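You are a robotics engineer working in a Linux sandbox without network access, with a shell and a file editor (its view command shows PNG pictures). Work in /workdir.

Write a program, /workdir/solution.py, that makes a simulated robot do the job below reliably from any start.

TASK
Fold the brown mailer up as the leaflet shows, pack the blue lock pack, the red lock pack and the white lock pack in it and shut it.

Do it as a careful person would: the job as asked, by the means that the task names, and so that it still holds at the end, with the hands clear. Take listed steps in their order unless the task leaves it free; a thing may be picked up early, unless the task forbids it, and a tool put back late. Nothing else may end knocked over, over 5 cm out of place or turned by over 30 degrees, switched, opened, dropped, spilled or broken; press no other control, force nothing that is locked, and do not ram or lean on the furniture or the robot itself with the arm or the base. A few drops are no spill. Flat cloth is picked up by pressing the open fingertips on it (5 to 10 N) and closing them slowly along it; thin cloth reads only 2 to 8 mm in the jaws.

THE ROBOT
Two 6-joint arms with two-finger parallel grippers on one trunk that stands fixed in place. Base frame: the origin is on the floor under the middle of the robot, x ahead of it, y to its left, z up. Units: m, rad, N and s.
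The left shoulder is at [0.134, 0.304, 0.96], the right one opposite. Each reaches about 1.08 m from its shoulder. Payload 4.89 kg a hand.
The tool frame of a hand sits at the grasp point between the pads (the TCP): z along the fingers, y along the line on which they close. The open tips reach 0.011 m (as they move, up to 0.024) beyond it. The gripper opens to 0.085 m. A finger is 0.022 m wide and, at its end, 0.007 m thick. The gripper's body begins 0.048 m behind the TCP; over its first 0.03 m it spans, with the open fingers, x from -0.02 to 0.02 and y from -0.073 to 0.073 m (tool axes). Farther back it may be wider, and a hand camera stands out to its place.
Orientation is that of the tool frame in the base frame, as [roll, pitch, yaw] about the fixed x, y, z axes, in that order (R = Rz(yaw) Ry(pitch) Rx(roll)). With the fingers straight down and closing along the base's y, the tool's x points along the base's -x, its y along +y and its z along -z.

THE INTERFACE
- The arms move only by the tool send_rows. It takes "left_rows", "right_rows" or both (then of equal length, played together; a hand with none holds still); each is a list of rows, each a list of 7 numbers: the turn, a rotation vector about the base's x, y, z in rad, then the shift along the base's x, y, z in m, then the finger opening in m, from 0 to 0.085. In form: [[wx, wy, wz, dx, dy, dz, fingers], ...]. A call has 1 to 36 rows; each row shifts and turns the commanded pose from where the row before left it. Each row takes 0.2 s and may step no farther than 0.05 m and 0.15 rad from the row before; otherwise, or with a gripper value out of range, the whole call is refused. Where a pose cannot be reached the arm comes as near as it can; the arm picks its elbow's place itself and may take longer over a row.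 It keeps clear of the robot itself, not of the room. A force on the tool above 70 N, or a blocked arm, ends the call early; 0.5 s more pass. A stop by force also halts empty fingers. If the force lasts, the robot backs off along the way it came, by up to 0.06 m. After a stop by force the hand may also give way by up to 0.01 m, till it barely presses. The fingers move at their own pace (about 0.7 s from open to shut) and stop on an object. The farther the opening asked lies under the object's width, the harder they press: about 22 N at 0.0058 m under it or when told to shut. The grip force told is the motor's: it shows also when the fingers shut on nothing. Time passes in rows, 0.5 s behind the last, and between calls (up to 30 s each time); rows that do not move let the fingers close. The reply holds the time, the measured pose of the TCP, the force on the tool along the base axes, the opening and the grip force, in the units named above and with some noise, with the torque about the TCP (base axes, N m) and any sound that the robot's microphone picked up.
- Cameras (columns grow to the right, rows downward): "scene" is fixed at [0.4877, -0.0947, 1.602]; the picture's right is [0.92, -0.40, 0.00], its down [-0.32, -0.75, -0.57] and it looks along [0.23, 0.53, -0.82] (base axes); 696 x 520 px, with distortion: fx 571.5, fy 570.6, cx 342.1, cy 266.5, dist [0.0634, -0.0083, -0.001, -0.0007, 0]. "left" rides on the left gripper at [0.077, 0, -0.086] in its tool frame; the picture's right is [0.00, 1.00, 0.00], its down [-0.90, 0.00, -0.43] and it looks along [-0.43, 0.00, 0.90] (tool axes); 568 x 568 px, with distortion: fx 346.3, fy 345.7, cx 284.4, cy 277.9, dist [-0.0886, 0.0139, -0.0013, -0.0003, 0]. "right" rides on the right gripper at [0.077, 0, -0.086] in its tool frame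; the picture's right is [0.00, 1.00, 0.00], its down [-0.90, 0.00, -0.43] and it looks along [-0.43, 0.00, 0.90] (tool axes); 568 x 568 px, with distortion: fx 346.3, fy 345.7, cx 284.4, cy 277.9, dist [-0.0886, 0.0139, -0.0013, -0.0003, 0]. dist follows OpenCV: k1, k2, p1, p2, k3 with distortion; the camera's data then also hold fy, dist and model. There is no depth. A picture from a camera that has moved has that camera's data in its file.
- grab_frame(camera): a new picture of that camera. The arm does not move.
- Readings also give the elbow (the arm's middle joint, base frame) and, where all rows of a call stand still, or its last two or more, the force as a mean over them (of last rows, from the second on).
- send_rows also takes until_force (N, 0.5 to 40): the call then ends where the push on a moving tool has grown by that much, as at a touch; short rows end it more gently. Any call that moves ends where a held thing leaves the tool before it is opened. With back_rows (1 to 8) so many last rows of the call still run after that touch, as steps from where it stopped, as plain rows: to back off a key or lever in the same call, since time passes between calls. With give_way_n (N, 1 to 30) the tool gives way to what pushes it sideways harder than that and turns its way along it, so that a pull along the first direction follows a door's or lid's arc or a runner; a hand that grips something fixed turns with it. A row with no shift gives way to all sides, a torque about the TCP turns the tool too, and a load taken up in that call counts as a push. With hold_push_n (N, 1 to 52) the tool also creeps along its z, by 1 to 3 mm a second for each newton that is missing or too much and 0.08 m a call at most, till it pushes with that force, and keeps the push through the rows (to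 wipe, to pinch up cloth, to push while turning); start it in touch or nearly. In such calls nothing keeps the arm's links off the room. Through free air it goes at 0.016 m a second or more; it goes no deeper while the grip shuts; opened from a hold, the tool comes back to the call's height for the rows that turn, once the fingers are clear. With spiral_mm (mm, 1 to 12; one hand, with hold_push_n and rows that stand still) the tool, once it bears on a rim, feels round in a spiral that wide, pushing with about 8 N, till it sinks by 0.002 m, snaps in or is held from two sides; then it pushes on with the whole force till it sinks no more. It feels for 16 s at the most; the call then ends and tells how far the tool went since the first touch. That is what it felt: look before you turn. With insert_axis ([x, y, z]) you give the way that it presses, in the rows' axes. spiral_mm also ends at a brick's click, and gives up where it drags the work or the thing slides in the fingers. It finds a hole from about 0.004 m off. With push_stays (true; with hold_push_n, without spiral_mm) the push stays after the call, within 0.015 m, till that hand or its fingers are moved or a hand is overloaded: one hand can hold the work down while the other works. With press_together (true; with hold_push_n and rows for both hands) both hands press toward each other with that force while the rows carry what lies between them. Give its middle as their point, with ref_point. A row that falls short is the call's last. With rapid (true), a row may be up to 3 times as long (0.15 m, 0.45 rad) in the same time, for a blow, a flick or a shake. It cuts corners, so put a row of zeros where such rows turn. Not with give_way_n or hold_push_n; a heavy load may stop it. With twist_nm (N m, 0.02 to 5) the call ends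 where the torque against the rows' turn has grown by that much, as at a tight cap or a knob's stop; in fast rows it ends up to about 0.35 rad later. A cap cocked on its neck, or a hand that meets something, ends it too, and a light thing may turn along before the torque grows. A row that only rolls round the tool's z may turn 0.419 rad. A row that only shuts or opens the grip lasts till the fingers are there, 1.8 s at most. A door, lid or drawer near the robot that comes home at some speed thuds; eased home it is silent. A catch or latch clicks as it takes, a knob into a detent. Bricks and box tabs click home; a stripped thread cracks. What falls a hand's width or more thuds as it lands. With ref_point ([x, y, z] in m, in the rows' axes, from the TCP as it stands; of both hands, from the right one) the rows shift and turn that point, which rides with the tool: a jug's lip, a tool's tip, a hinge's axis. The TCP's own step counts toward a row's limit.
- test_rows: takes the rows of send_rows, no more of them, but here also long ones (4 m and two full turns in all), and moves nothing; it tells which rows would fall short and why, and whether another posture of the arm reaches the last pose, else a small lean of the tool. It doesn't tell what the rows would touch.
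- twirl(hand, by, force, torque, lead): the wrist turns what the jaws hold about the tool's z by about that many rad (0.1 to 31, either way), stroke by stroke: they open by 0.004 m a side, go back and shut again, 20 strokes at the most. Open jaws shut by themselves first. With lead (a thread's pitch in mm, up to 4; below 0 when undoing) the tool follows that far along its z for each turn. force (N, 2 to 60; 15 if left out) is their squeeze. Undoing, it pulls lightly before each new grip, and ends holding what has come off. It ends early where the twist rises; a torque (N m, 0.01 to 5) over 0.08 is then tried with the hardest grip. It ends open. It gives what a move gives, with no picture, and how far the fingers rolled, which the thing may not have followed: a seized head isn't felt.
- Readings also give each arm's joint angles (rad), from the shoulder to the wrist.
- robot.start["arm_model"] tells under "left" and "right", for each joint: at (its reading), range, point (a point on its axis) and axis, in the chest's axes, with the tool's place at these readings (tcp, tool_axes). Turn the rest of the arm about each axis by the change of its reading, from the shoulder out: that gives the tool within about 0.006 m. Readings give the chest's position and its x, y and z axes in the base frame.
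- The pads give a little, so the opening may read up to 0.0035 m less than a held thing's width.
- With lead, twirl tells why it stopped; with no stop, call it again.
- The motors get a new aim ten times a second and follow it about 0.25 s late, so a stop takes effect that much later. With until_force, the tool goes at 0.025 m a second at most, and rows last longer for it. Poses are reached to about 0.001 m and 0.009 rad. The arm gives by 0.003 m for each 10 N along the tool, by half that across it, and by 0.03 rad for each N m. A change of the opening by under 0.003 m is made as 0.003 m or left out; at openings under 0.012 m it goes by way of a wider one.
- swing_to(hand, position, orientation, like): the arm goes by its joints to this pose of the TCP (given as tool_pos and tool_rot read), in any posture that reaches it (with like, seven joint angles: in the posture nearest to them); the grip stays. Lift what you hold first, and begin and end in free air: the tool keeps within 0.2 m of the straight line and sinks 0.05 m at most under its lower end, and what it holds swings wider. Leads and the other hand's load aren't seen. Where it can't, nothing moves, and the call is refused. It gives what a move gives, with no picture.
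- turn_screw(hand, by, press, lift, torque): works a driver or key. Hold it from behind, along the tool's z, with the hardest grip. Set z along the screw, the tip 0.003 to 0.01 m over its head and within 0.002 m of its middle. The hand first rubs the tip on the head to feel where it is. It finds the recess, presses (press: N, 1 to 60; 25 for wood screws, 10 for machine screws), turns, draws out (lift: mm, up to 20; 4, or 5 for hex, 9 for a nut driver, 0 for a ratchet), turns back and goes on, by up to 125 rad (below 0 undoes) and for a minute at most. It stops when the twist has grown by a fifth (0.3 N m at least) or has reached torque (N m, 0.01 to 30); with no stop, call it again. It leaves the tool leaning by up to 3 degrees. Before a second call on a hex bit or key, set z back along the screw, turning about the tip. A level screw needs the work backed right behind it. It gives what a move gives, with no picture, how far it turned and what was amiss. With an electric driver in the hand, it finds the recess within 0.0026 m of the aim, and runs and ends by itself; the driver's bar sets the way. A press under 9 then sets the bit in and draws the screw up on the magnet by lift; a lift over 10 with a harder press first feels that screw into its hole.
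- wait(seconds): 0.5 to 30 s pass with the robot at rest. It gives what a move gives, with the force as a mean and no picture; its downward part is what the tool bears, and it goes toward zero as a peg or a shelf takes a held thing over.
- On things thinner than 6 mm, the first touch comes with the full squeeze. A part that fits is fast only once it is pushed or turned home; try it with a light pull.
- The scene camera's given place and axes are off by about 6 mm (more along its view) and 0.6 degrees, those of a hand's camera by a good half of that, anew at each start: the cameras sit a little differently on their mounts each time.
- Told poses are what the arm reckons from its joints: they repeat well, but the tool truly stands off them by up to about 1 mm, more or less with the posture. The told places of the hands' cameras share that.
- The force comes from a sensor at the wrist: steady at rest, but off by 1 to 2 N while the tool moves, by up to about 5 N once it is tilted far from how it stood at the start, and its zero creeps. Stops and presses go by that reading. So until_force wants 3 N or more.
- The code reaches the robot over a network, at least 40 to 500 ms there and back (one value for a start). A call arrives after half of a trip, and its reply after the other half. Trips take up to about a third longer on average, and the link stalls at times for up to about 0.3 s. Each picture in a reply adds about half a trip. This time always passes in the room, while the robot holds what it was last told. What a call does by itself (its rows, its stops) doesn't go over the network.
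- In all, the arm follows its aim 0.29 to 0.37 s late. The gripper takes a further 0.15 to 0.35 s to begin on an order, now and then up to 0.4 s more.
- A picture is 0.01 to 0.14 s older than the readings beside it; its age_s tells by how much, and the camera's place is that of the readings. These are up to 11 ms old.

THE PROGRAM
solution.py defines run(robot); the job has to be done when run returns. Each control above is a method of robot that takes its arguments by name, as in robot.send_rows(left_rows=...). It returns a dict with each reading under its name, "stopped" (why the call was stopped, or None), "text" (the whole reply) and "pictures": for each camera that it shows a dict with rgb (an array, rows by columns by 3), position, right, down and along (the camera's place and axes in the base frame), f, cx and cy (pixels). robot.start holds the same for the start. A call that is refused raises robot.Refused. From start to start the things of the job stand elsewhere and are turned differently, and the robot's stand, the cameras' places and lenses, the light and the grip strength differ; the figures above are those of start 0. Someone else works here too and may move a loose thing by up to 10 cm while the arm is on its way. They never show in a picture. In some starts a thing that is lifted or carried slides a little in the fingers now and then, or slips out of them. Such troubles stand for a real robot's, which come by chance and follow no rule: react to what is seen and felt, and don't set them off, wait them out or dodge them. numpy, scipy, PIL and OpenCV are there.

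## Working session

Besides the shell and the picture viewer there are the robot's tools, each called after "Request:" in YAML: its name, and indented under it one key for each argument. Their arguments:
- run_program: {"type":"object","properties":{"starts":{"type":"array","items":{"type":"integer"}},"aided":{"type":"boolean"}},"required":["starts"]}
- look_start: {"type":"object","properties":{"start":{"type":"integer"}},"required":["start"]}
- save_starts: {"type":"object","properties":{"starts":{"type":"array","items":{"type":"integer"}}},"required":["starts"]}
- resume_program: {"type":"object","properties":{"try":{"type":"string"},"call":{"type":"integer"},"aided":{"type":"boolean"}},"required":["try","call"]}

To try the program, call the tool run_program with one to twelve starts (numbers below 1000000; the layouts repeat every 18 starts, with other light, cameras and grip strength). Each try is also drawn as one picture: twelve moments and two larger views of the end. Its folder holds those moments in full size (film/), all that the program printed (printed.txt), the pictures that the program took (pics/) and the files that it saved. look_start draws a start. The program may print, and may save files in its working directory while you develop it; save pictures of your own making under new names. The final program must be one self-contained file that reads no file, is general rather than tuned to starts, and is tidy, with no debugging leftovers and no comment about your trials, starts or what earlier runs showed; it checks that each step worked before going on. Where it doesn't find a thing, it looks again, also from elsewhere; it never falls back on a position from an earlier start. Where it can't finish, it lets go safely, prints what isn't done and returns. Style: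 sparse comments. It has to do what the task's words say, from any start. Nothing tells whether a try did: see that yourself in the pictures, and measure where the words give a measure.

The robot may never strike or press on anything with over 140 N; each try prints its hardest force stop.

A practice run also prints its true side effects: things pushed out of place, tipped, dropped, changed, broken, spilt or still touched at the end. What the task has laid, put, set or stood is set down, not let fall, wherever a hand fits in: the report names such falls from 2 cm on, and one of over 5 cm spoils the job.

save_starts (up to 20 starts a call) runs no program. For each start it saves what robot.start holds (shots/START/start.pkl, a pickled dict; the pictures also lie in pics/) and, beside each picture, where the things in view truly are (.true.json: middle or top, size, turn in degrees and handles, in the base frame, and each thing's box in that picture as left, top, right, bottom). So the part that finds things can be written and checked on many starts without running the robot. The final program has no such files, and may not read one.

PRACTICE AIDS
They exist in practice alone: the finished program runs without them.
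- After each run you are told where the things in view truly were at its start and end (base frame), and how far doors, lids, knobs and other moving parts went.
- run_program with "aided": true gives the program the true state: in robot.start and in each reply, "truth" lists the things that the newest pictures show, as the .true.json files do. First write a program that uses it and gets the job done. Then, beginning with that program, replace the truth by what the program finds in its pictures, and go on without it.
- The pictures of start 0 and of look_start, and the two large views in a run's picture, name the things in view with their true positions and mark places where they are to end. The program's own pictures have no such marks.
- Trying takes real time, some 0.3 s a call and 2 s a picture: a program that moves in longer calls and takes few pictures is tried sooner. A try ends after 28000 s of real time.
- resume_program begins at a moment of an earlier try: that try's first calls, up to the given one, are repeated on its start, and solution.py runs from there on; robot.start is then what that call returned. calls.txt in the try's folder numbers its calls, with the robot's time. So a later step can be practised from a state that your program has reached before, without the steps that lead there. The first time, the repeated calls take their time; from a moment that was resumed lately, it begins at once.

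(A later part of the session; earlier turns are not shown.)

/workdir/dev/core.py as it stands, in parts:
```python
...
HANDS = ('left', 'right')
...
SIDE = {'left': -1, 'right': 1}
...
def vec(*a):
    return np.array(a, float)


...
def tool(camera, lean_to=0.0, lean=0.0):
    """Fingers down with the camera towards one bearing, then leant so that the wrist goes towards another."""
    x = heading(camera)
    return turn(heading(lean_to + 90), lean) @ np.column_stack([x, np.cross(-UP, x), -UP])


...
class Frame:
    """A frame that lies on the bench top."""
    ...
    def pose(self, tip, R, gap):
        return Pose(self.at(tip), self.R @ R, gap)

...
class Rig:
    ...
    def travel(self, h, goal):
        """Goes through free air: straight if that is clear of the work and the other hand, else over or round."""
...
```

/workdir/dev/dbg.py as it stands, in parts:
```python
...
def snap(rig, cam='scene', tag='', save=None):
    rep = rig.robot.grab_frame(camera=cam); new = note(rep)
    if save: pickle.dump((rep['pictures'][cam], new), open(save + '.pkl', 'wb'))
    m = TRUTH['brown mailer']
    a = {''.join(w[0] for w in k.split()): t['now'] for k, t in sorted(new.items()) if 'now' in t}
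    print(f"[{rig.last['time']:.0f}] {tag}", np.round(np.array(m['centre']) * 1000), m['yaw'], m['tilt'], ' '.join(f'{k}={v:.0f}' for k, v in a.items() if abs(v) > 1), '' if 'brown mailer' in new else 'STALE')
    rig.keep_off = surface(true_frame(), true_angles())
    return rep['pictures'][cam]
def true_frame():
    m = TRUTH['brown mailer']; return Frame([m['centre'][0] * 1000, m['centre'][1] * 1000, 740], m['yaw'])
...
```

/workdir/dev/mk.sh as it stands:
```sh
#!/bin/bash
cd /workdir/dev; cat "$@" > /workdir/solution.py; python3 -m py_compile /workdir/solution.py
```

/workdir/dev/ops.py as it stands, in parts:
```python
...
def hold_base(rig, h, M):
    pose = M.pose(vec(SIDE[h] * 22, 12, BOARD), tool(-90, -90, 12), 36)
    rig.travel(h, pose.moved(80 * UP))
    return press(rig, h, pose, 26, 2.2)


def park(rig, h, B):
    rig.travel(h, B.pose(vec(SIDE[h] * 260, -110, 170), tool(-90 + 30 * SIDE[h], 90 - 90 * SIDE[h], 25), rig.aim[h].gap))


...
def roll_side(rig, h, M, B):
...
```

```bash
cd /workdir; cat dev/core.py
```

```text
import math
import re
import numpy as np
import cv2
from scipy.spatial.distance import cdist
from scipy.spatial.transform import Rotation

HANDS = ('left', 'right')
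OTHER = {'left': 'right', 'right': 'left'}
SIDE = {'left': -1, 'right': 1}
UP = np.array([0.0, 0.0, 1.0])
OPEN = 85.0


class Trouble(Exception):
    pass


# Lengths are in mm and angles in degrees, except where the robot is spoken to.
def vec(*a):
    return np.array(a, float)


def unit(v):
    return np.asarray(v, float) / np.linalg.norm(v)


def sin(a):
    return math.sin(math.radians(a))


def cos(a):
    return math.cos(math.radians(a))


def heading(a):
    return vec(cos(a), sin(a), 0)


def bearing(v):
    return math.degrees(math.atan2(v[1], v[0]))


def wrap(a):
    return (a + 180) % 360 - 180


def turn(axis, a):
    return Rotation.from_rotvec(unit(axis) * math.radians(a)).as_matrix()


def tool(camera, lean_to=0.0, lean=0.0):
    """Fingers down with the camera towards one bearing, then leant so that the wrist goes towards another."""
    x = heading(camera)
    return turn(heading(lean_to + 90), lean) @ np.column_stack([x, np.cross(-UP, x), -UP])


def tool_angles(R):
    lean, lean_to = math.degrees(math.acos(np.clip(-R[2, 2], -1, 1))), bearing(-R[:, 2])
    return bearing(turn(heading(lean_to + 90), -lean) @ R[:, 0]), lean_to, lean


def tip_length(gap):
    return float(np.interp(gap, [0, 20, 40, 60, 75, 85], [24, 24.3, 22.6, 19, 14.8, 11]))


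class Pose:
    """A hand's pose, given by the point midway between its fingertips."""

    def __init__(self, tip, R, gap):
        self.tip, self.R, self.gap = np.asarray(tip, float), R, float(gap)

    @property
    def tcp(self):
        return self.tip - self.R[:, 2] * tip_length(self.gap)

    def moved(self, d):
        return Pose(self.tip + d, self.R, self.gap)

    def back(self, d):
        return self.moved(-d * self.R[:, 2])

    def opened(self, gap):
        return Pose(self.tip, self.R, gap)

    def spheres(self):
        g = self.gap / 2
        s = np.array([(0, k * y, z, r) for k in (-1, 1) for y, z, r in ((g + 4, -9, 12), (g + 5, -28, 13), (g + 16, -50, 19), (50, -80, 22))]
                     + [(0, 0, -90, 28), (0, 0, -145, 42), (0, 0, -195, 42), (0, 0, -255, 55), (-44, 0, -122, 25), (82, 0, -120, 27)])
        return self.tip + s[:, :3] @ self.R.T, s[:, 3]


class Frame:
    """A frame that lies on the bench top."""

    def __init__(self, origin, yaw):
        self.o, self.yaw, self.R = np.asarray(origin, float), wrap(yaw), turn(UP, yaw)

    def at(self, *p):
        return self.o + np.asarray(p[0] if len(p) == 1 else (p + (0,))[:3], float) @ self.R.T

    def local(self, p):
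        return (np.asarray(p, float) - self.o) @ self.R

    def pose(self, tip, R, gap):
        return Pose(self.at(tip), self.R @ R, gap)

    def sub(self, x, y, yaw):
        return Frame(self.at(x, y), self.yaw + yaw)


class Rig:
    def __init__(self, robot):
        self.robot, self.last = robot, robot.start
        self.keep_off, self.bench, self.carrying = np.zeros((0, 3)), 740.0, False
        self.base = {'left': vec(60, 420, 960), 'right': vec(60, -420, 960)}
        if 'left_tool_pos' not in self.last:
            self.last = robot.wait(seconds=0.5)
        self.aim = {h: self.measured(h) for h in HANDS}

    def measured(self, h, gap=None):
        R = Rotation.from_euler('xyz', self.last[h + '_tool_rot']).as_matrix()
        gap = min(OPEN, max(0.0, self.gap(h))) if gap is None else gap
        return Pose(1000 * np.array(self.last[h + '_tool_pos']) + R[:, 2] * tip_length(gap), R, gap)

    def gap(self, h):
        return 1000 * self.last[h + '_finger_gap']

    def force(self, h):
        return np.array(self.last.get(h + '_mean force', self.last[h + '_ft_force']))

    def wait(self, seconds):
        self.last = self.robot.wait(seconds=seconds)

    def joints(self, h, pose):
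        """Joint angles with the elbow up and the arm's corner points, or None out of reach."""
        s, z = SIDE[h], pose.R[:, 2]
        wrist = pose.tcp - 242 * z - self.base[h]
        far = math.hypot(wrist[0], wrist[1])
        if far < 170:
            return None
        swing = math.atan2(wrist[1], wrist[0]) - s * math.asin(134 / far)
        out = vec(math.cos(swing), math.sin(swing), 0)
        across = s * np.cross(UP, out)
        pitch = math.atan2(z @ out, -z[2])
        link = out * math.cos(pitch) + UP * math.sin(pitch)
        knee = wrist - 100 * link
        c = ((knee @ out) ** 2 + knee[2] ** 2 - 425 ** 2 - 392 ** 2) / (2 * 425 * 392)
        if abs(c) > 0.995:
            return None
        q3 = math.acos(c)
        q2 = math.atan2(knee @ out, knee[2]) - math.atan2(392 * math.sin(q3), 425 + 392 * c)
        q6 = s * math.atan2(np.cross(-link, pose.R[:, 0]) @ z, -link @ pose.R[:, 0])
        q = vec(s * swing, q2, q3, q2 + q3 + pitch, math.acos(np.clip(z @ across, -1, 1)), q6)
        elbow = 425 * (out * math.sin(q2) + UP * math.cos(q2))
        return q, self.base[h] + np.array([elbow, knee - 134 * across, knee, wrist])

    def reaches(self, h, *poses):
        found = [self.joints(h, p) for p in poses]
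        return all(f is not None and f[0][2] < 2.8 and f[0][3] < 4.65 and abs(f[0][5]) < 2.98 for f in found)

    def move(self, h, *poses, step=45.0, swing=8.0, rest=0, **options):
        """Goes through the poses in straight lines and tells why it was stopped, if it was."""
        rows, reached, a = [], [], self.aim[h]
        for b in poses:
            w = Rotation.from_matrix(b.R @ a.R.T).as_rotvec()
            n = max(1, math.ceil(max(np.linalg.norm(b.tip - a.tip), np.linalg.norm(b.tcp - a.tcp)) / step - 1e-6),
                    math.ceil(math.degrees(np.linalg.norm(w)) / swing - 1e-6))
            before = a
            for i in range(1, n + 1):
                now = Pose(a.tip + (b.tip - a.tip) * i / n, Rotation.from_rotvec(w * i / n).as_matrix() @ a.R, b.gap)
                shift = (b.tcp - a.tcp) / n if a.gap != b.gap else now.tcp - before.tcp
                rows.append([float(x) for x in (*(w / n), *(shift / 1000), b.gap / 1000)])
                reached.append(now)
                before = now
            a = b
        rows += [[0.0] * 6 + [a.gap / 1000]] * rest
        reached += [a] * rest
        for i in range(0, len(rows), 36):
            self.last = self.robot.send_rows(**{h + '_rows': rows[i:i + 36]}, **options)
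            aim = self.aim[h] = reached[min(i + 36, len(rows)) - 1]
            stopped = self.last['stopped']
            if stopped:
                other = self.aim[OTHER[h]]
                self.aim = {k: self.measured(k, self.aim[k].gap) for k in HANDS}
                if 'left the tool' not in stopped or self.carrying:
                    return stopped
                # Fingers that only press on the card are sometimes taken for a grip.
                print('resume after', stopped[:60])
                self.move(OTHER[h], other, step=5)
                done = re.search(r'row (\d+)', stopped)
                todo = reached[min(i + (int(done[1]) if done else 1), len(rows) - 1):]
                return self.move(h, *todo, step=step, swing=swing, **options)
            there = self.measured(h, aim.gap)
            if np.linalg.norm(there.tcp - aim.tcp) > 5 + np.linalg.norm(self.force(h)):
                print('SHORT', h, np.round(there.tcp - aim.tcp), self.last['text'][:200])
                self.aim[h] = there
                return 'out of reach'
        return None

    def route(self, h, a, b):
        """Poses from a to b that turn the camera the way round that the wrist allows."""
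        ends = []
        for p in (a, b):
            camera, lean_to, lean = tool_angles(p.R)
            found = self.joints(h, p)
            home = bearing(self.base[h] - p.tcp + 242 * p.R[:, 2])
            near = home + (-SIDE[h] * math.degrees(found[0][5]) if found else wrap(camera - home))
            ends.append((camera, near, heading(lean_to) * lean, home))
        (c0, n0, l0, h0), (c1, n1, l1, h1) = ends
        change = (n1 - h1) - (n0 - h0) + wrap(h1 - h0)
        change += wrap(c1 - c0 - change)
        n = max(1, math.ceil(max(abs(change), np.linalg.norm(l1 - l0)) / 8), math.ceil(np.linalg.norm(b.tip - a.tip) / 40))
        way = []
        for t in np.arange(1, n + 1) / n:
            lean = l0 + (l1 - l0) * t
            way.append(Pose(a.tip + (b.tip - a.tip) * t, tool(c0 + change * t, bearing(lean), np.linalg.norm(lean)), b.gap))
        return way

    def clearance(self, h, pose):
        centres, radii = pose.spheres()
        others, sizes = self.aim[OTHER[h]].spheres()
        points, sizes = np.vstack([others, self.keep_off]), np.concatenate([sizes, np.zeros(len(self.keep_off))])
        return (cdist(centres, points) - radii[:, None] - sizes).min()

    def travel(self, h, goal):
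        """Goes through free air: straight if that is clear of the work and the other hand, else over or round."""
        a = self.aim[h]
        need = min(18, self.clearance(h, a) - 2, self.clearance(h, goal) - 2)
        home = unit((self.base[h] - goal.tip) * vec(1, 1, 0))
        ways = []
        for height, back in ((0, 0), (120, 0), (170, 0), (0, 120), (225, 0), (170, 120), (225, 120), (280, 60), (225, 220)):
            via = [p.moved(UP * max(0, self.bench + height - p.tip[2]) + home * back) for p in (a, goal)]
            stops = [a] + (via if height or back else []) + [goal]
            way = [p for u, v in zip(stops, stops[1:]) for p in self.route(h, u, v)]
            room = min(self.clearance(h, p) for p in way) - need
            ways.append((min(0, room) - 1000 * (not self.reaches(h, *way)), way))
            if ways[-1][0] == 0:
                break
        score, way = max(ways, key=lambda w: w[0])
        if score < 0: print('travel score', h, score)
        stopped = self.move(h, *way, swing=8.5)
        if stopped:
            raise Trouble(f'the {h} hand was stopped on its way: {stopped}')
```

```bash
cd /workdir; cat dev/model.py dev/dbg.py dev/ops.py; cat dev/t1.py dev/t3.py dev/t4.py
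```

```text
BOARD = 3.0
WALL_Y, SIDE_X, EAR_X, WING_X, LID_Y, TUCK_Y = 46.4, 88.3, 85.0, 77.0, 93.4, 182.9


def blank_panels():
    """The flat blank: for each panel its parent, a point of its crease, the way it leaves the crease, its outline."""
    def both_halves(half):
        return half + [(-x, y) for x, y in half[::-1]]

    corner = [(52.5 + 20 * cos(a), 203 + 20 * sin(a)) for a in (0, 30, 60, 90)]
    panels = {
        'base': (None, (0, 0), (0, 0), both_halves([(SIDE_X, -WALL_Y), (SIDE_X, WALL_Y)])),
        'front': ('base', (0, -WALL_Y), (0, -1), both_halves([(EAR_X, -WALL_Y), (EAR_X, -92.5), (10, -92.5), (7, -85.4), (1, -82.5)])),
        'back': ('base', (0, WALL_Y), (0, 1), both_halves([(EAR_X, WALL_Y), (EAR_X, LID_Y)])),
        'lid': ('back', (0, LID_Y), (0, 1), both_halves([(WING_X, LID_Y), (WING_X, TUCK_Y)])),
        'tuck': ('lid', (0, TUCK_Y), (0, 1), both_halves([(72.5, TUCK_Y)] + corner)),
    }
    ear = [(EAR_X, 48.5), (123.5, 48.5), (126.5, 51.5), (126.5, 76), (103, 91), (EAR_X, 91)]
    for s in (-1, 1):
        for name, parent, x, outline in (
                ('front ear', 'front', EAR_X, [(a, -b) for a, b in ear]),
                ('back ear', 'back', EAR_X, ear),
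                ('wing', 'lid', WING_X, [(WING_X, 96), (94, 110), (109, 123), (114.5, 135), (114.5, 163), (WING_X, 176)]),
                ('outer', 'base', SIDE_X, [(SIDE_X, -48), (135.4, -48), (135.4, 48), (SIDE_X, 48)]),
                ('top', ('outer', s), 135.4, [(135.4, -44), (142, -44), (142, 44), (135.4, 44)]),
                ('inner', ('top', s), 142, [(142, -44), (186, -41), (186, 41), (142, 44)])):
            panels[name, s] = (parent, (s * x, 0), (s, 0), [(s * a, b) for a, b in outline])
    return panels


PANELS = blank_panels()


def folded(angles):
    """For each panel the turn and shift that take it from the flat blank to where these crease angles put it."""
    placed = {}
    for name, (parent, crease, out, _) in PANELS.items():
        if parent is None:
            placed[name] = np.eye(3), np.zeros(3)
            continue
        R, t = placed[parent]
        S, c = turn((out[1], -out[0], 0), angles.get(name, 0.0)), vec(*crease, BOARD / 2)
        placed[name] = R @ S, t + R @ (c - S @ c)
    return placed


def panel_points(outline, spacing=12):
    poly = np.array(outline, np.float32)
    xs, ys = (np.linspace(a, b, 2 + int((b - a) / spacing)) for a, b in zip(poly.min(0), poly.max(0)))
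    inside = [(x, y) for x in xs for y in ys if cv2.pointPolygonTest(poly, (float(x), float(y)), True) > -0.5]
    return np.array([(x, y, BOARD / 2) for x, y in inside + outline])


SURFACE = {name: panel_points(panel[3]) for name, panel in PANELS.items()}


def surface(M, angles):
    return M.at(np.vstack([SURFACE[name] @ R.T + t for name, (R, t) in folded(angles).items()]))

import pickle
TRUTH = {}
def note(rep):
    tr = rep.get('truth')
    if isinstance(tr, dict): tr = tr.get('things', tr)
    new = {}
    for t in tr or []: new[t['name'].replace('brown mailer ', '')] = t
    TRUTH.update(new); return new
def snap(rig, cam='scene', tag='', save=None):
    rep = rig.robot.grab_frame(camera=cam); new = note(rep)
    if save: pickle.dump((rep['pictures'][cam], new), open(save + '.pkl', 'wb'))
    m = TRUTH['brown mailer']
    a = {''.join(w[0] for w in k.split()): t['now'] for k, t in sorted(new.items()) if 'now' in t}
    print(f"[{rig.last['time']:.0f}] {tag}", np.round(np.array(m['centre']) * 1000), m['yaw'], m['tilt'], ' '.join(f'{k}={v:.0f}' for k, v in a.items() if abs(v) > 1), '' if 'brown mailer' in new else 'STALE')
    rig.keep_off = surface(true_frame(), true_angles())
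    return rep['pictures'][cam]
def true_frame():
    m = TRUTH['brown mailer']; return Frame([m['centre'][0] * 1000, m['centre'][1] * 1000, 740], m['yaw'])
def say(rig, h, tag, M=None, F0=0):
    p = rig.measured(h, rig.aim[h].gap); R = np.eye(3) if M is None else M.R
    print(f"[{rig.last['time']:.0f}] {tag} {h[0]} err={np.round((p.tip - rig.aim[h].tip) @ R, 1)} F={np.round((rig.force(h) - F0) @ R, 1)} gap={rig.gap(h):.1f}", rig.last['stopped'] or '', [l for l in rig.last['text'].split('\n') if not l.startswith(('left', 'right', 'chest', 'time'))] or '')
NAMES = {'front': 'front wall', 'back': 'back wall', 'lid': 'lid', 'tuck': 'tuck flap'}
for _s, _n in ((-1, 'left '), (1, 'right ')):
    NAMES.update({(k, _s): _n + v for k, v in {'front ear': 'front ear', 'back ear': 'back ear', 'wing': 'lid wing', 'outer': 'outer wall', 'top': 'wall top', 'inner': 'inner wall'}.items()})
def true_angles(): return {k: TRUTH[v]['now'] for k, v in NAMES.items() if v in TRUTH}


def press(rig, h, pose, force, give=2.0):
    """Sets the fingertips on the card at pose and pushes down with about that force."""
    rig.move(h, pose.moved(8 * UP), step=25, rest=4)
    zero, depth = rig.force(h)[2], 0.75 * force / give
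    for _ in range(3):
        rig.move(h, pose.moved(-depth * UP), step=5, rest=3)
        felt = rig.force(h)[2] - zero
        if abs(felt - force) < 0.15 * force:
            break
        depth += np.clip((force - felt) / max(give, felt / depth), -5, 6)
    print('press', h, round(depth, 1), round(felt, 1))
    return felt


def hold(rig, h, pose, force=28):
    rig.travel(h, pose.moved(70 * UP))
    return press(rig, h, pose, force, 2.2)


def let_go(rig, h, back=90):
    rig.move(h, rig.aim[h].moved(20 * UP), step=10)
    rig.move(h, rig.aim[h].moved((back - 20) * UP))


def behind(M, R, hinge, out, angle, radius, clear=0.0, up=UP):
    """The shut fingertips against the outer face of a flap that stands at this angle."""
    along = out * cos(angle) + up * sin(angle)
    normal = out * sin(angle) - up * cos(angle)
    stand = BOARD / 2 + clear + 7 * abs(normal @ R[:, 1]) + 11 * abs(normal @ R[:, 0])
    return M.pose(hinge + radius * along + stand * normal, R, 0)


def scoop(rig, h, M, R, hinge, out, length, bite=12):
    """Takes the fingertips down past the end of a flap that overhangs the bench and in under it."""
    under = M.pose(hinge + (length - bite) * out - (bite + 15) * UP, R, 0)
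    rig.travel(h, under.back(70))
    rig.move(h, under, step=20, rest=3)


def arc(a, b, step=8):
    return np.linspace(a, b, max(1, math.ceil(abs(b - a) / step)) + 1)[1:]


def hold_base(rig, h, M):
    pose = M.pose(vec(SIDE[h] * 22, 12, BOARD), tool(-90, -90, 12), 36)
    rig.travel(h, pose.moved(80 * UP))
    return press(rig, h, pose, 26, 2.2)


def park(rig, h, B):
    rig.travel(h, B.pose(vec(SIDE[h] * 260, -110, 170), tool(-90 + 30 * SIDE[h], 90 - 90 * SIDE[h], 25), rig.aim[h].gap))


def carry(rig, h, M, goal, wall):
    change = wrap(goal.yaw - M.yaw)
    home = bearing(rig.base[h] - M.o)
    camera = min((0, 180), key=lambda c: abs(wrap(M.yaw + change / 2 + c - home)))
    R = tool(camera, -90, 90 - wall)
    tip = vec(0, -WALL_Y, 1.5) + 17 * vec(0, -cos(wall), sin(wall))
    grip = M.pose(tip, R, 30)
    rig.travel(h, grip.back(60))
    rig.move(h, grip, step=20)
    rig.move(h, grip.opened(0), rest=4); say(rig, h, 'pinch')
    n = max(2, math.ceil(abs(change) / 5))
    way = [Frame(M.o + (goal.o - M.o) * t, M.yaw + change * t).pose(tip + 7 * UP, R, 0) for t in np.linspace(0, 1, n + 1)]
    rig.move(h, *way, goal.pose(tip, R, 0), step=15, rest=2)
    rig.move(h, goal.pose(tip, R, 30), rest=4)
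    rig.move(h, rig.aim[h].back(120))


def fold_ear(rig, h, M, w, wall, start, top):
    s = SIDE[h]
    R = tool(-90, 90 - 90 * s, 48)

    def at(a, clear=0.0, radius=32):
        z = np.interp(a, [0, 70], [11, 16])
        return behind(M, R, vec(s * EAR_X, w * (WALL_Y + (z + 4) * cos(wall) / sin(wall)), z), vec(s, 0, 0), a, radius, clear, vec(0, -w, 0))

    ready = at(0, 8 + 42 * sin(max(0, -start)), 27)
    rig.travel(h, ready.back(60))
    rig.move(h, ready, step=25)
    rig.move(h, *[at(a) for a in arc(-1, top, 12)], step=10, rest=3); say(rig, h, 'ear', M); snap(rig, OTHER[h])
    rig.wait(4)
    rig.move(h, *[at(a) for a in arc(top, 85, 20)], at(80, 6), step=12)
    rig.move(h, rig.aim[h].back(70)); snap(rig, OTHER[h], 'ear done')


def fork(M, s, lean, gap, x, z, y=-4):
    """The open hand astride a side wall, given by the inner edge of its outer fingertip."""
    return M.pose(vec(s * (x - gap / 2 * cos(lean)), y, z + gap / 2 * sin(lean)), tool(-90, 90 - 90 * s, lean), gap)


def roll_side(rig, h, M, B):
    s = SIDE[h]; o = OTHER[h]
    R, out = tool(-90, 90 - 90 * s, 45), vec(s, 0, 0)
    hinge = lambda y: vec(s * SIDE_X, y, 1.5)
    scoop(rig, h, M, R, hinge(-34), out, 97.7, 15); F0 = rig.force(h)
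    for a0, a1 in ((-5, 45), (45, 88)):
        rig.move(h, *[behind(M, R, hinge(np.interp(a, [45, 80], [-34, -4])), out, a, np.interp(a, [20, 60], [82, 76])) for a in arc(a0, a1)], step=12, rest=3)
        say(rig, h, a1, M, F0); snap(rig, o)
    rig.move(h, fork(M, s, 45, 40, 126, 44), step=7, rest=3); say(rig, h, 'open', M, F0); snap(rig, o)
    rig.move(h, fork(M, s, 45, 40, 105, 42), fork(M, s, 45, 40, 91, 33), step=6, rest=3); say(rig, h, 'bent', M, F0); snap(rig, o); snap(rig, h)
    let_go(rig, o, 90); park(rig, o, B); snap(rig)
    rig.move(h, *[fork(M, s, a, 40, 90.5, 33) for a in arc(45, 0, 5)], rest=3); say(rig, h, 'upright', M, F0); snap(rig, h)
    rig.move(h, fork(M, s, 0, 34, 90.5, 14), step=5, rest=3); say(rig, h, 'down', M, F0); snap(rig, h)
    for g in (24, 14, 7):
        rig.move(h, fork(M, s, 0, g, 90 if g > 9 else 88.5, 14), step=2, rest=4); say(rig, h, g, M, F0); snap(rig, h)
    rig.move(h, M.pose(vec(s * 85, -4, 14), tool(-90), 30), rest=4); snap(rig, h, 'open')
    rig.move(h, M.pose(vec(s * 85, -4, 14), tool(-90), 70), rest=3)
    rig.move(h, rig.aim[h].back(120)); snap(rig, h, 'rolled')


def crease(rig, h, M, R, hinge, out, radius, angle, seconds):
    """Presses a flap on to this angle by the measured place of the fingertips, and keeps it there."""
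    goal = behind(M, R, hinge, out, angle, radius)
    zero = rig.force(h)
    for _ in range(4):
        short = goal.tip - rig.measured(h, 0).tip
        if np.linalg.norm(short) < 1 or np.linalg.norm(rig.aim[h].tip - goal.tip) > 15:
            break
        rig.move(h, rig.aim[h].moved(short * min(1.2, 6 / np.linalg.norm(short))), step=3, rest=3); say(rig, h, 'crease', M)
    rig.wait(seconds)


def fold_front(rig, near, M, top):
    s, far = SIDE[near], OTHER[near]
    R, hinge, out = tool(90 - 90 * s, -90, 45), vec(s * 59, -WALL_Y, 1.5), vec(0, -1, 0)
    scoop(rig, far, M, R, hinge, out, 46)
    at = lambda a, r=35: behind(M, R, vec(s * 59, -WALL_Y, 1.5), out, a, r)
    rig.move(far, *[at(a) for a in arc(5, 100)], step=10, rest=2); snap(rig, near); M = true_frame()
    rig.move(far, *[at(a) for a in arc(100, top)], step=10, rest=3)
    crease(rig, far, M, R, vec(s * 59, -WALL_Y, 1.5), out, 35, top, 7); snap(rig, near)
    rig.move(far, *[behind(M, R, vec(s * 59, -WALL_Y, 1.5), out, a, 35) for a in arc(top, 75, 15)], step=10)
    rig.move(far, rig.aim[far].back(70)); snap(rig, near, 'front done')


def fold_back(rig, near, M, top):
    s = SIDE[near]
    R, out = tool(90 - 90 * s, 90, 45), vec(0, 1, 0)
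    scoop(rig, near, M, R, vec(s * 59, WALL_Y, 1.5), out, 176.6, 16)
    keys = np.array([(0, 160, 59), (30, 152, 59), (70, 148, 50), (98, 135, 10), (101, 35, -10), (top, 35, -10)])
    at = lambda a, r, x: behind(M, R, vec(s * x, WALL_Y, 1.5), out, a, r)
    way = [at(*(u + (v - u) * t)) for u, v in zip(keys, keys[1:]) for t in np.arange(1, 7) / 6]
    rig.move(near, *way[:24], step=15, rest=2); snap(rig, near); M = true_frame()
    rig.move(near, *[at(a, 35, -10) for a in arc(101, top)], step=8, rest=3)
    crease(rig, near, M, R, vec(s * -10, WALL_Y, 1.5), out, 35, top, 7); snap(rig, near)
    rig.move(near, *[at(a, np.interp(a, [80, top], [28, 35]), -10) for a in arc(top, 80, 15)], step=10)
    rig.move(near, rig.aim[near].moved(M.R @ vec(0, 120, 0))); snap(rig, near, 'back done')

def drag(rig, h, M, goal, force, x):
    change = wrap(goal.yaw - M.yaw)
    mid = M.yaw + change / 2; home = bearing(rig.base[h] - M.o)
    cam = min((0, 180), key=lambda c: abs(wrap(mid + c - home)))
    pose = M.pose(vec(x, 0, BOARD), tool(cam), 72)
    rig.travel(h, pose.moved(100 * UP), pose.moved(20 * UP))
    press(rig, h, pose, force, 2.6)
    z = rig.aim[h].tip[2] - M.o[2]
    c0, c1 = M.at(0, 35), goal.at(0, 35)
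    way = []
    n = max(3, int(abs(change) / 4))
    for t in np.linspace(0, 1, n + 1)[1:]:
        F = Frame(c0 + (c1 - c0) * t, M.yaw + change * t)
        way.append(F.pose(vec(x, -35, z), tool(cam), 72))
    rig.move(h, *way, step=10, swing=4.1, rest=3); say(rig, h, 'dragged', goal)
    let_go(rig, h)

def run(robot):
    rig = Rig(robot); snap(rig)
    near, far = 'left', 'right'; s = SIDE[near]
    B = Frame(vec(572, 300, 740), -90)
    rig.travel(far, B.pose(vec(330, -120, 250), tool(-60), 0))
    goal = B.sub(20, 35, -90 * s)
    for force in (12, 12, 12):
        M = true_frame(); e = goal.local(M.o)
        if np.linalg.norm(e) < 4 and abs(wrap(goal.yaw - M.yaw)) < 2: break
        drag(rig, near, M, goal, force, -s * 112); snap(rig, near, 'drag')
    print('goal', goal.o, goal.yaw)

def run(robot):
    rig = Rig(robot); snap(rig, 'left')
    near, far = 'left', 'right'; s = SIDE[near]
    B = Frame(vec(572, 300, 740), -90)
    rig.travel(near, B.pose(vec(-260, -60, 170), tool(-90), 0))
    hold(rig, far, true_frame().pose(vec(-s * 22, -24, BOARD), tool(-90, -90, 35), 70)); snap(rig, near, 'held')
    fold_back(rig, near, true_frame(), 158)
    let_go(rig, far, 70); snap(rig, far); rig.travel(far, B.pose(vec(220, -40, 110), tool(-90, 0, 45), 0))
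    hold(rig, near, true_frame().pose(vec(-s * 18, 11, BOARD), tool(-90, 90, 9), 60), 36); snap(rig, near, 'held')
    fold_front(rig, near, true_frame(), 158)
    let_go(rig, near, 90); snap(rig, near)
    park(rig, far, B)
    carry(rig, near, true_frame(), B.sub(0, 12, 0), true_angles()['front']); snap(rig, near, 'carried')
    for h in (far, near):
        o = OTHER[h]; park(rig, h, B); snap(rig, h)
        hold_base(rig, o, true_frame()); snap(rig, o, 'held'); M = true_frame(); A = true_angles()
        for w, n in ((1, 'back'), (-1, 'front')): fold_ear(rig, h, M, w, A[n], A[n + ' ear', SIDE[h]], 162)
        if h == far: park(rig, h, B); let_go(rig, o); snap(rig, o)
    park(rig, near, B); snap(rig, near, 'ears')
    roll_side(rig, near, true_frame(), B)

def run(robot):
    rig = Rig(robot); snap(rig, 'left')
    near, far = 'left', 'right'; s = SIDE[near]
    B = Frame(vec(572, 300, 740), -90)
    hold(rig, near, true_frame().pose(vec(-s * 18, 11, BOARD), tool(-90, 90, 9), 60), 36); snap(rig, near, 'held')
    fold_front(rig, near, true_frame(), 158)
    let_go(rig, near, 90); snap(rig, near)
    park(rig, far, B)
    carry(rig, near, true_frame(), B.sub(0, 12, 0), true_angles()['front']); snap(rig, near, 'carried')
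    for h in (far, near):
        o = OTHER[h]; park(rig, h, B); snap(rig, h)
        hold_base(rig, o, true_frame()); snap(rig, o, 'held'); M = true_frame(); A = true_angles()
        for w, n in ((1, 'back'), (-1, 'front')): fold_ear(rig, h, M, w, A[n], A[n + ' ear', SIDE[h]], 162)
        if h == far: park(rig, h, B); let_go(rig, o); snap(rig, o)
    park(rig, near, B); snap(rig, near, 'ears')
    roll_side(rig, near, true_frame(), B)
```

```bash
cd /workdir; tail -5 runs/024_start0/calls.txt; ls runs/024_start0/pics | tail -8; tail -30 runs/024_start0/printed.txt; cat dev/chk.py dev/mont.py dev/vis0.py
```

```text
159 298.3 s send_rows
160 298.4 s grab_frame
161 300.1 s send_rows
162 301.5 s send_rows
163 301.6 s grab_frame
190_left.json
190_left.png
193_left.json
193_left.png
195_left.json
195_left.png
198_left.json
198_left.png
[230]  [584. 299. 741.] -90.0 0 bw=84 fw=84 lbe=160 lfe=-33 l=-24 rbe=94 rfe=92 
[238] ear done [584. 299. 741.] -90.0 0 bw=84 fw=84 lbe=94 l=-24 rbe=94 rfe=92 
[246] ear l err=[ 0.9  0.3 -1. ] F=[-0.8  2.  -0.5] gap=0.0  
[246]  [584. 299. 741.] -90.0 0 bw=84 fw=84 lbe=94 lfe=161 l=-24 rbe=94 rfe=92 
[254] ear done [584. 299. 741.] -90.0 0 bw=84 fw=84 lbe=94 lfe=94 l=-24 rbe=94 rfe=92 
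[256] ears [584. 299. 741.] -90.0 0 bw=84 fw=84 lbe=94 lfe=94 l=-24 rbe=94 rfe=92 
[264] 45 l err=[-0.1 -0.4 -1.2] F=[-0.   0.2 -0.8] gap=0.0  
[264]  [585. 298. 741.] -90.0 0 bw=84 fw=84 lbe=94 lfe=94 liw=7 low=41 lwt=8 l=-24 rbe=94 rfe=92 
[267] 88 l err=[ 0.2 -0.2 -0.2] F=[-0.3 -0.1 -0.2] gap=0.0  
[267]  [585. 298. 741.] -90.0 0 bw=84 fw=84 lbe=94 lfe=94 liw=5 low=82 lwt=6 l=-24 rbe=94 rfe=92 
[270] open l err=[ 0.6 -0.1  0. ] F=[0.2 0.2 0.5] gap=39.9  
[270]  [585. 298. 741.] -90.0 0 bw=84 fw=84 lbe=94 lfe=94 liw=4 low=84 lwt=5 l=-24 rbe=94 rfe=92 
[273] bent l err=[-0.7 -0.5  0.9] F=[-2.3  0.4  2.2] gap=41.0  
[273]  [585. 298. 741.] -90.0 0 bw=83 fw=83 lbe=106 lfe=106 liw=11 low=92 lwt=50 l=-24 rbe=94 rfe=92 
[273]  [585. 298. 741.] -90.0 0 bw=83 fw=83 lbe=106 lfe=106 liw=11 low=92 lwt=50 l=-24 rbe=94 rfe=92 
resume after stopped in row 2 (right hand): the held thing left the tool;
[280]  [585. 290. 741.] -90.0 0 bw=83 fw=83 lbe=94 lfe=94 liw=7 low=91 lwt=46 l=-24 rfe=92 tf=-1 
[284] upright l err=[0.2 0.5 1.1] F=[ 1.  -0.5  4.4] gap=40.3  
[284]  [585. 285. 741.] -90.0 0 bw=84 fw=84 lbe=94 lfe=93 liw=38 low=91 lwt=92 l=-24 rfe=92 tf=-1 
[286] down l err=[-0.1  0.1 -0.1] F=[ 1.4 -0.8  2.6] gap=34.6  
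[286]  [584. 297. 741.] -90.0 0 bw=84 fw=84 lbe=90 lfe=90 liw=53 low=88 lwt=94 l=-24 rbe=93 rfe=92 
[288] 24 l err=[ 0.   0.4 -0.7] F=[ 1.1 -0.8  0.8] gap=24.3  
[288]  [585. 299. 742.] -90.0 0 bw=84 fw=84 lbe=90 lfe=90 liw=63 low=89 lwt=94 l=-24 rbe=93 rfe=92 
resume after stopped in row 7 (left hand): the held thing left the tool; 
[294] 14 l err=[ 0.2  0.2 -0.3] F=[ 0.6 -0.7  0.4] gap=13.7  
[294]  [585. 297. 741.] -90.0 0 bw=84 fw=84 lbe=89 lfe=89 liw=104 low=90 lwt=75 l=-24 rbe=93 rfe=92 
[296] 7 l err=[-0.1  0.1 -0. ] F=[ 1.1 -0.5  0.6] gap=9.1  
[296]  [585. 299. 742.] -90.0 0 bw=84 fw=84 lbe=89 lfe=89 liw=104 low=90 lwt=77 l=-24 rbe=93 rfe=92 
[298] open [585. 299. 741.] -90.0 0 bw=84 fw=84 lbe=89 lfe=89 liw=102 low=90 lwt=77 l=-24 rbe=93 rfe=92 
[302] rolled [585. 299. 741.] -90.0 0 bw=84 fw=84 lbe=89 lfe=89 liw=102 low=90 lwt=77 l=-24 tf=-1 
import sys
for f in ('core','model'): exec(open(f'/workdir/dev/{f}.py').read())
from scipy.spatial import cKDTree
def boxpts(x, y, z, d=2.5):
    g=[np.linspace(a,b,max(2,int(abs(b-a)/d)+1)) for a,b in (x,y,z)]
    P=np.stack(np.meshgrid(*g,indexing='ij'),-1); m=np.ones(P.shape[:3],bool); m[1:-1,1:-1,1:-1]=False
    return P[m]
def strip(a,b,w,hx):
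    a,b=vec(*a),vec(*b); L=np.linalg.norm(b-a); u=(b-a)/L; n=vec(-u[1],u[0])
    P=boxpts((-hx,hx),(-w,w),(0,L)); yz=a+P[:,2:3]*u+P[:,1:2]*n
    return np.column_stack([P[:,0],yz])
_c={}
def grip(g):
    """parts in tool axes, origin at the tips' middle"""
    g=round(g)
    if g in _c: return _c[g]
    h=g/2; T=tip_length(g); parts={}
    el=(np.interp(g,[0,45,85],[55,61,63]), np.interp(g,[0,45,85],[-60,-72,-86])-T)
    for s in (1,-1):
        F=np.vstack([boxpts((-11,11),(h,h+7),(-20,0),1.5),boxpts((-11,11),(h,h+10),(-37,-20),1.5)])
        L=np.vstack([strip((h+8,-38),(h+22,-48),7,14),strip((h+23,-48),el,7,15),strip((h+6,-44),(13,-85-T+24),5,19),strip(el,(30,-92-T),7,15)])
        parts['f%+d'%s]=F*vec(1,s,1); parts['l%+d'%s]=L*vec(1,s,1)
    parts['palm']=boxpts((-19,19),(-24,24),(-100-T,-48-T))
    a=np.linspace(0,6.28,60); z=np.arange(-280,-99,4)-T
    parts['body']=np.array([(r*np.cos(t),r*np.sin(t),zz) for t in a for zz in z for r in ((38,) if zz<z[-1] else (20,29,38))])
    parts['box']=boxpts((-56,-33),(-16,16),(-120-T,-84-T)); parts['cam']=boxpts((65,98),(-17,17),(-115-T,-84-T))
    _c[g]=parts; return parts
def panel_dist(P,name,placed):
    R,t=placed[name]; Q=(P-t)@R; poly=np.array(PANELS[name][3],float); a=poly; b=np.roll(poly,-1,0); e=b-a
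    q=Q[:,None,:2]-a; u=np.clip((q*e).sum(2)/(e*e).sum(1),0,1); d=np.linalg.norm(q-u[...,None]*e,axis=2).min(1)
    y=Q[:,1:2]; c=((a[:,1]>y)!=(b[:,1]>y))&(Q[:,0:1]<a[:,0]+(y-a[:,1])*e[:,0]/np.where(e[:,1]==0,1e-9,e[:,1]))
    ins=c.sum(1)%2==1; d[ins]=0; dz=np.abs(Q[:,2]-1.5)-1.5
    return np.where(ins,dz,np.hypot(d,np.maximum(dz,0)))
def world(p): return {k:p.tip+v@p.R.T for k,v in grip(p.gap).items()}
def check(p,angles,tag='',lim=6,edge=None,other=None):
    W=world(p); pl=folded(angles); out=[]
    for k,P in W.items():
        for n in PANELS:
            d=panel_dist(P,n,pl).min()
            if d<lim: out.append((d,f"{k}~{n if isinstance(n,str) else n[0]+'%+d'%n[1]}"))
        m=np.ones(len(P),bool) if edge is None else edge(P)
        if m.any() and P[m,2].min()<lim+6: out.append((P[m,2].min(),k+'~bench'))
    if other is not None:
        d=cKDTree(np.vstack(list(world(other).values()))).query(np.vstack(list(W.values()))[::3])[0].min(); out.append((d,'OTHER'))
    print(tag,np.round(p.tip),' '.join(f'{n}:{d:.0f}' for d,n in sorted(out)))
M0=Frame(vec(0,0,0),0)
import sys,cv2,numpy as np
out,cols,w=sys.argv[1],int(sys.argv[2]),int(sys.argv[3]); ims=[]
for f in sys.argv[4:]:
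    im=cv2.imread(f)
    if 'left' in f.split('/')[-1] or 'right' in f.split('/')[-1]: pass
    im=cv2.resize(im,(w,int(im.shape[0]*w/im.shape[1])),interpolation=cv2.INTER_AREA); cv2.putText(im,f.split('/')[-1][:-4],(4,16),0,.5,(0,0,255),1); ims.append(im)
h=max(i.shape[0] for i in ims); ims=[np.vstack([i,np.zeros((h-i.shape[0],w,3),np.uint8)]) for i in ims]
ims+=[np.zeros_like(ims[0])]*(-len(ims)%cols)
cv2.imwrite(out,np.vstack([np.hstack(ims[i:i+cols]) for i in range(0,len(ims),cols)]))
import numpy as np, cv2, pickle, json
def project(pic, P):
    d = np.asarray(P, float) - pic['position']
    z = d @ pic['along']; z = np.where(z > 1e-3, z, 1e-3)
    x = d @ pic['right'] / z; y = d @ pic['down'] / z
    k1, k2, p1, p2, k3 = pic['dist']; r2 = x * x + y * y
    k = 1 + r2 * (k1 + r2 * (k2 + r2 * k3))
    return np.stack([pic['f'] * (x * k + 2 * p1 * x * y + p2 * (r2 + 2 * x * x)) + pic['cx'],
                     pic['fy'] * (y * k + p1 * (r2 + 2 * y * y) + 2 * p2 * x * y) + pic['cy']], -1)
def loadpic(base):
    p = json.load(open(base + '.json'))
    for k in ('position','right','down','along','dist'): p[k] = np.array(p[k])
    p['rgb'] = cv2.imread(base + '.png')[..., ::-1].copy(); return p
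def ortho(pic, c, yaw, xr, yr, res, z):
    X, Y = np.meshgrid(np.arange(xr[0], xr[1], res), np.arange(yr[1], yr[0], -res))
    P = np.stack([c[0] + np.cos(yaw) * X - np.sin(yaw) * Y, c[1] + np.sin(yaw) * X + np.cos(yaw) * Y, np.full_like(X, z)], -1)
    uv = project(pic, P).astype(np.float32)
    return cv2.remap(pic['rgb'], uv[..., 0], uv[..., 1], cv2.INTER_CUBIC)
```

View /workdir/start0/pics/000_scene.png

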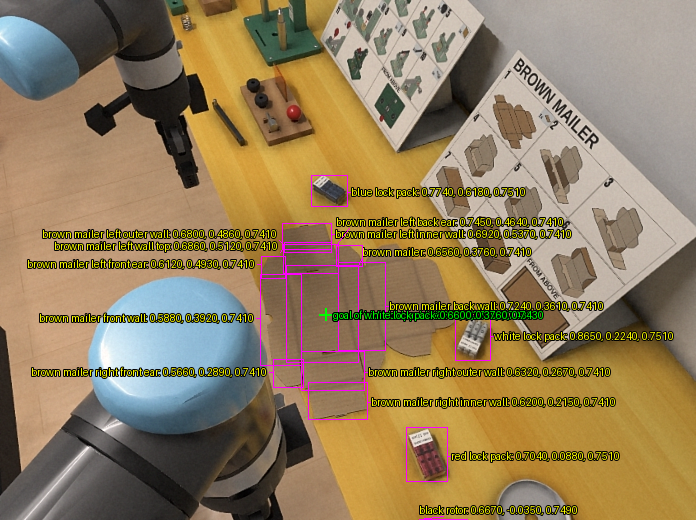

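View /workdir/runs/024_start0/film.png

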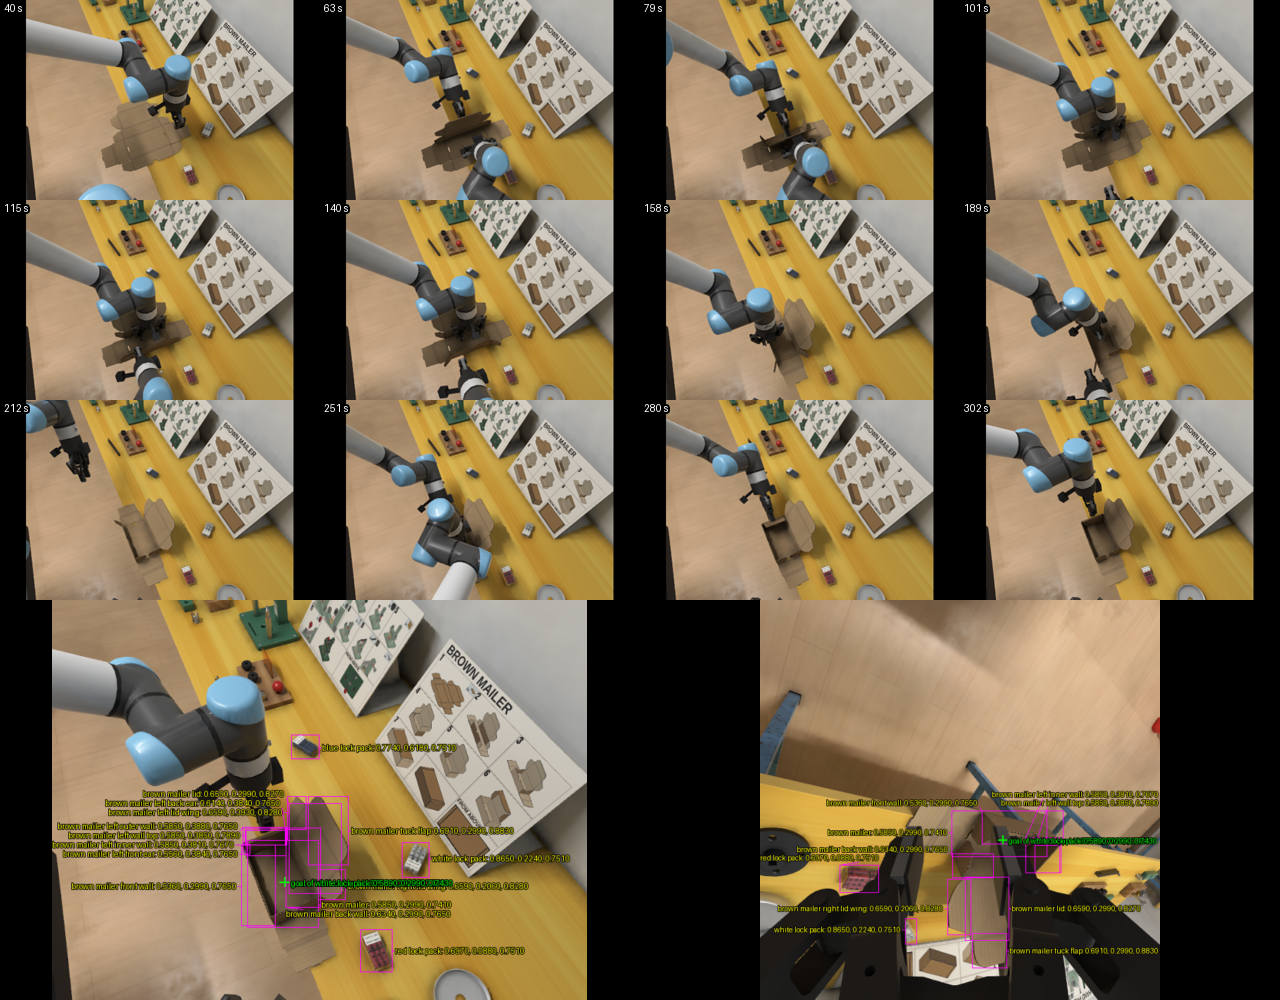

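View /workdir/dev/leaf.png

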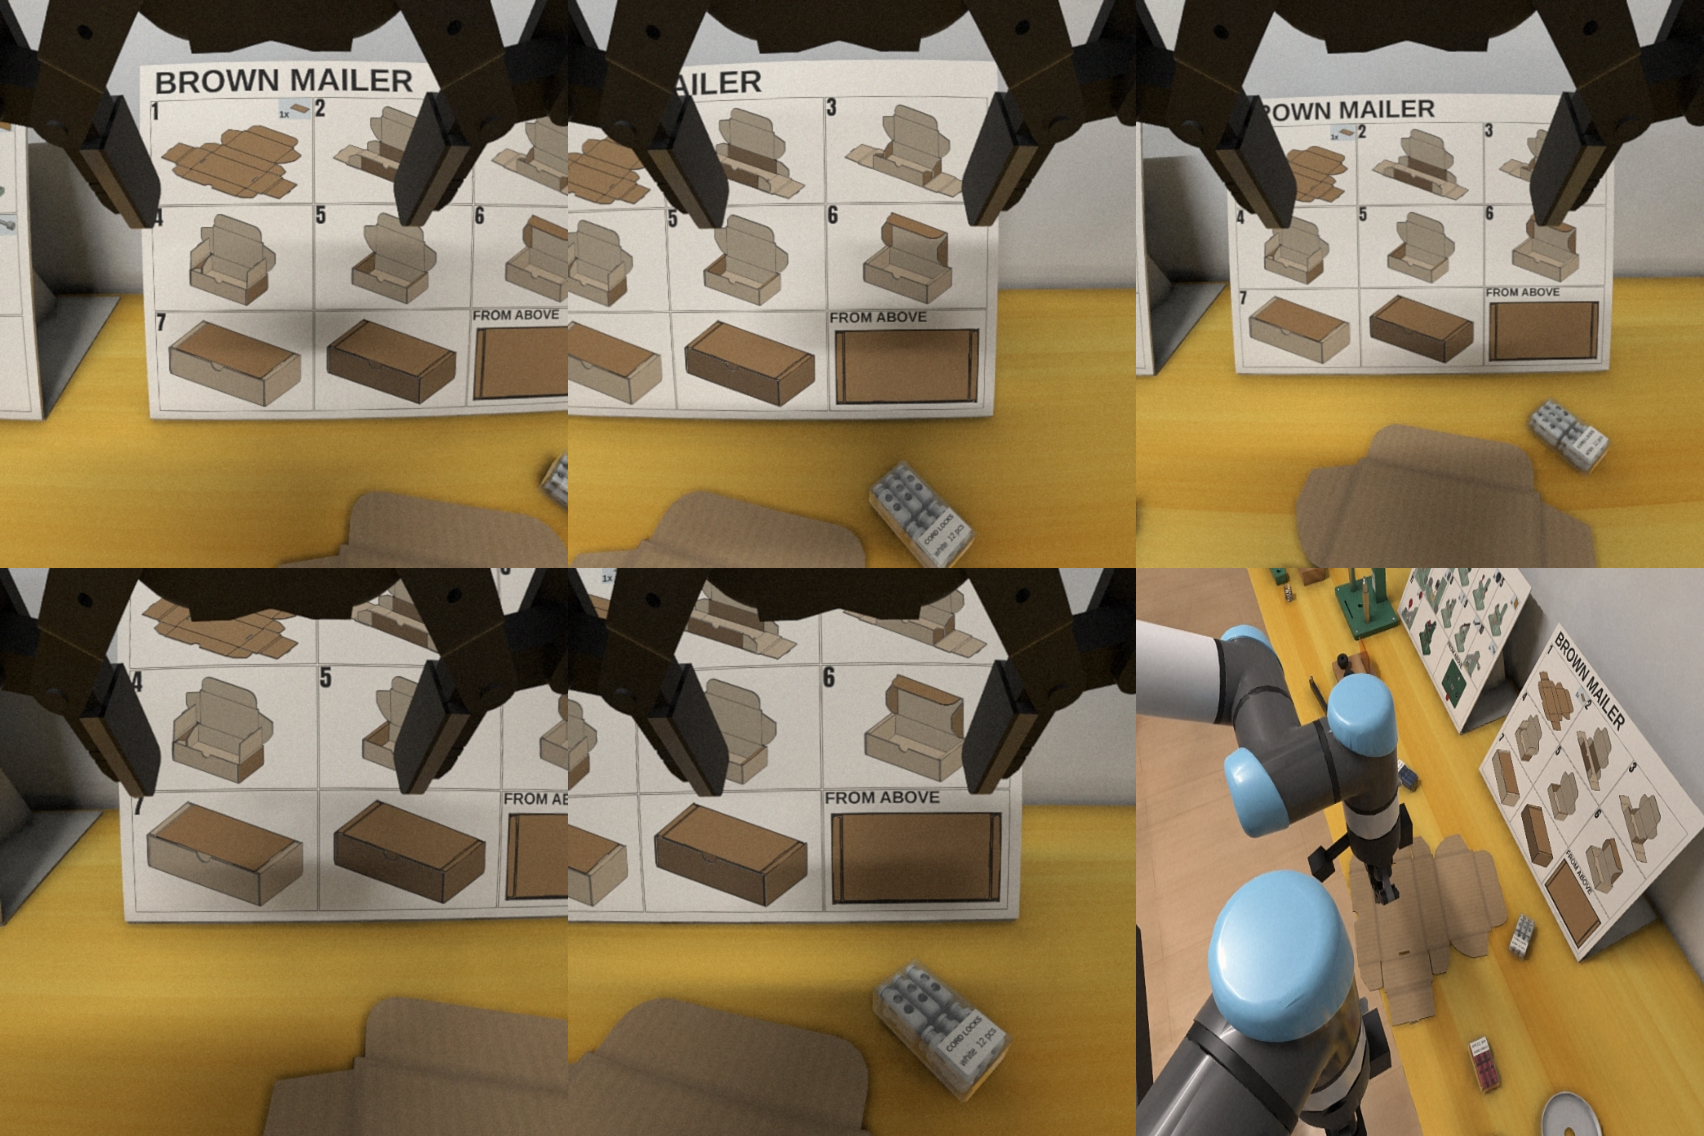

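```bash
cd /workdir; cat > dev/t5.py <<'E'

def run(robot):
    rig = Rig(robot); snap(rig, 'left')
    near, far = 'left', 'right'; s = SIDE[near]
    B = Frame(vec(572, 300, 740), -90)
    snap(rig); snap(rig, far)
    hold_base(rig, near, true_frame()); snap(rig, near, 'held')
    roll_side(rig, far, true_frame(), B)
    M = true_frame()
    for h in HANDS:
        park(rig, h, B)
    snap(rig)
    rig.travel(near, M.pose(vec(-20, -60, 130), tool(-90, -90, 20), 85)); snap(rig, near, save='a')
    rig.travel(near, M.pose(vec(-60, -10, 120), tool(180, 180, 25), 85)); snap(rig, near, save='b')
    rig.travel(near, M.pose(vec(10, -10, 120), tool(0, 0, 25), 85)); snap(rig, near, save='c')
E
dev/mk.sh core.py model.py dbg.py ops.py t5.py
```

```text
(no output)
```

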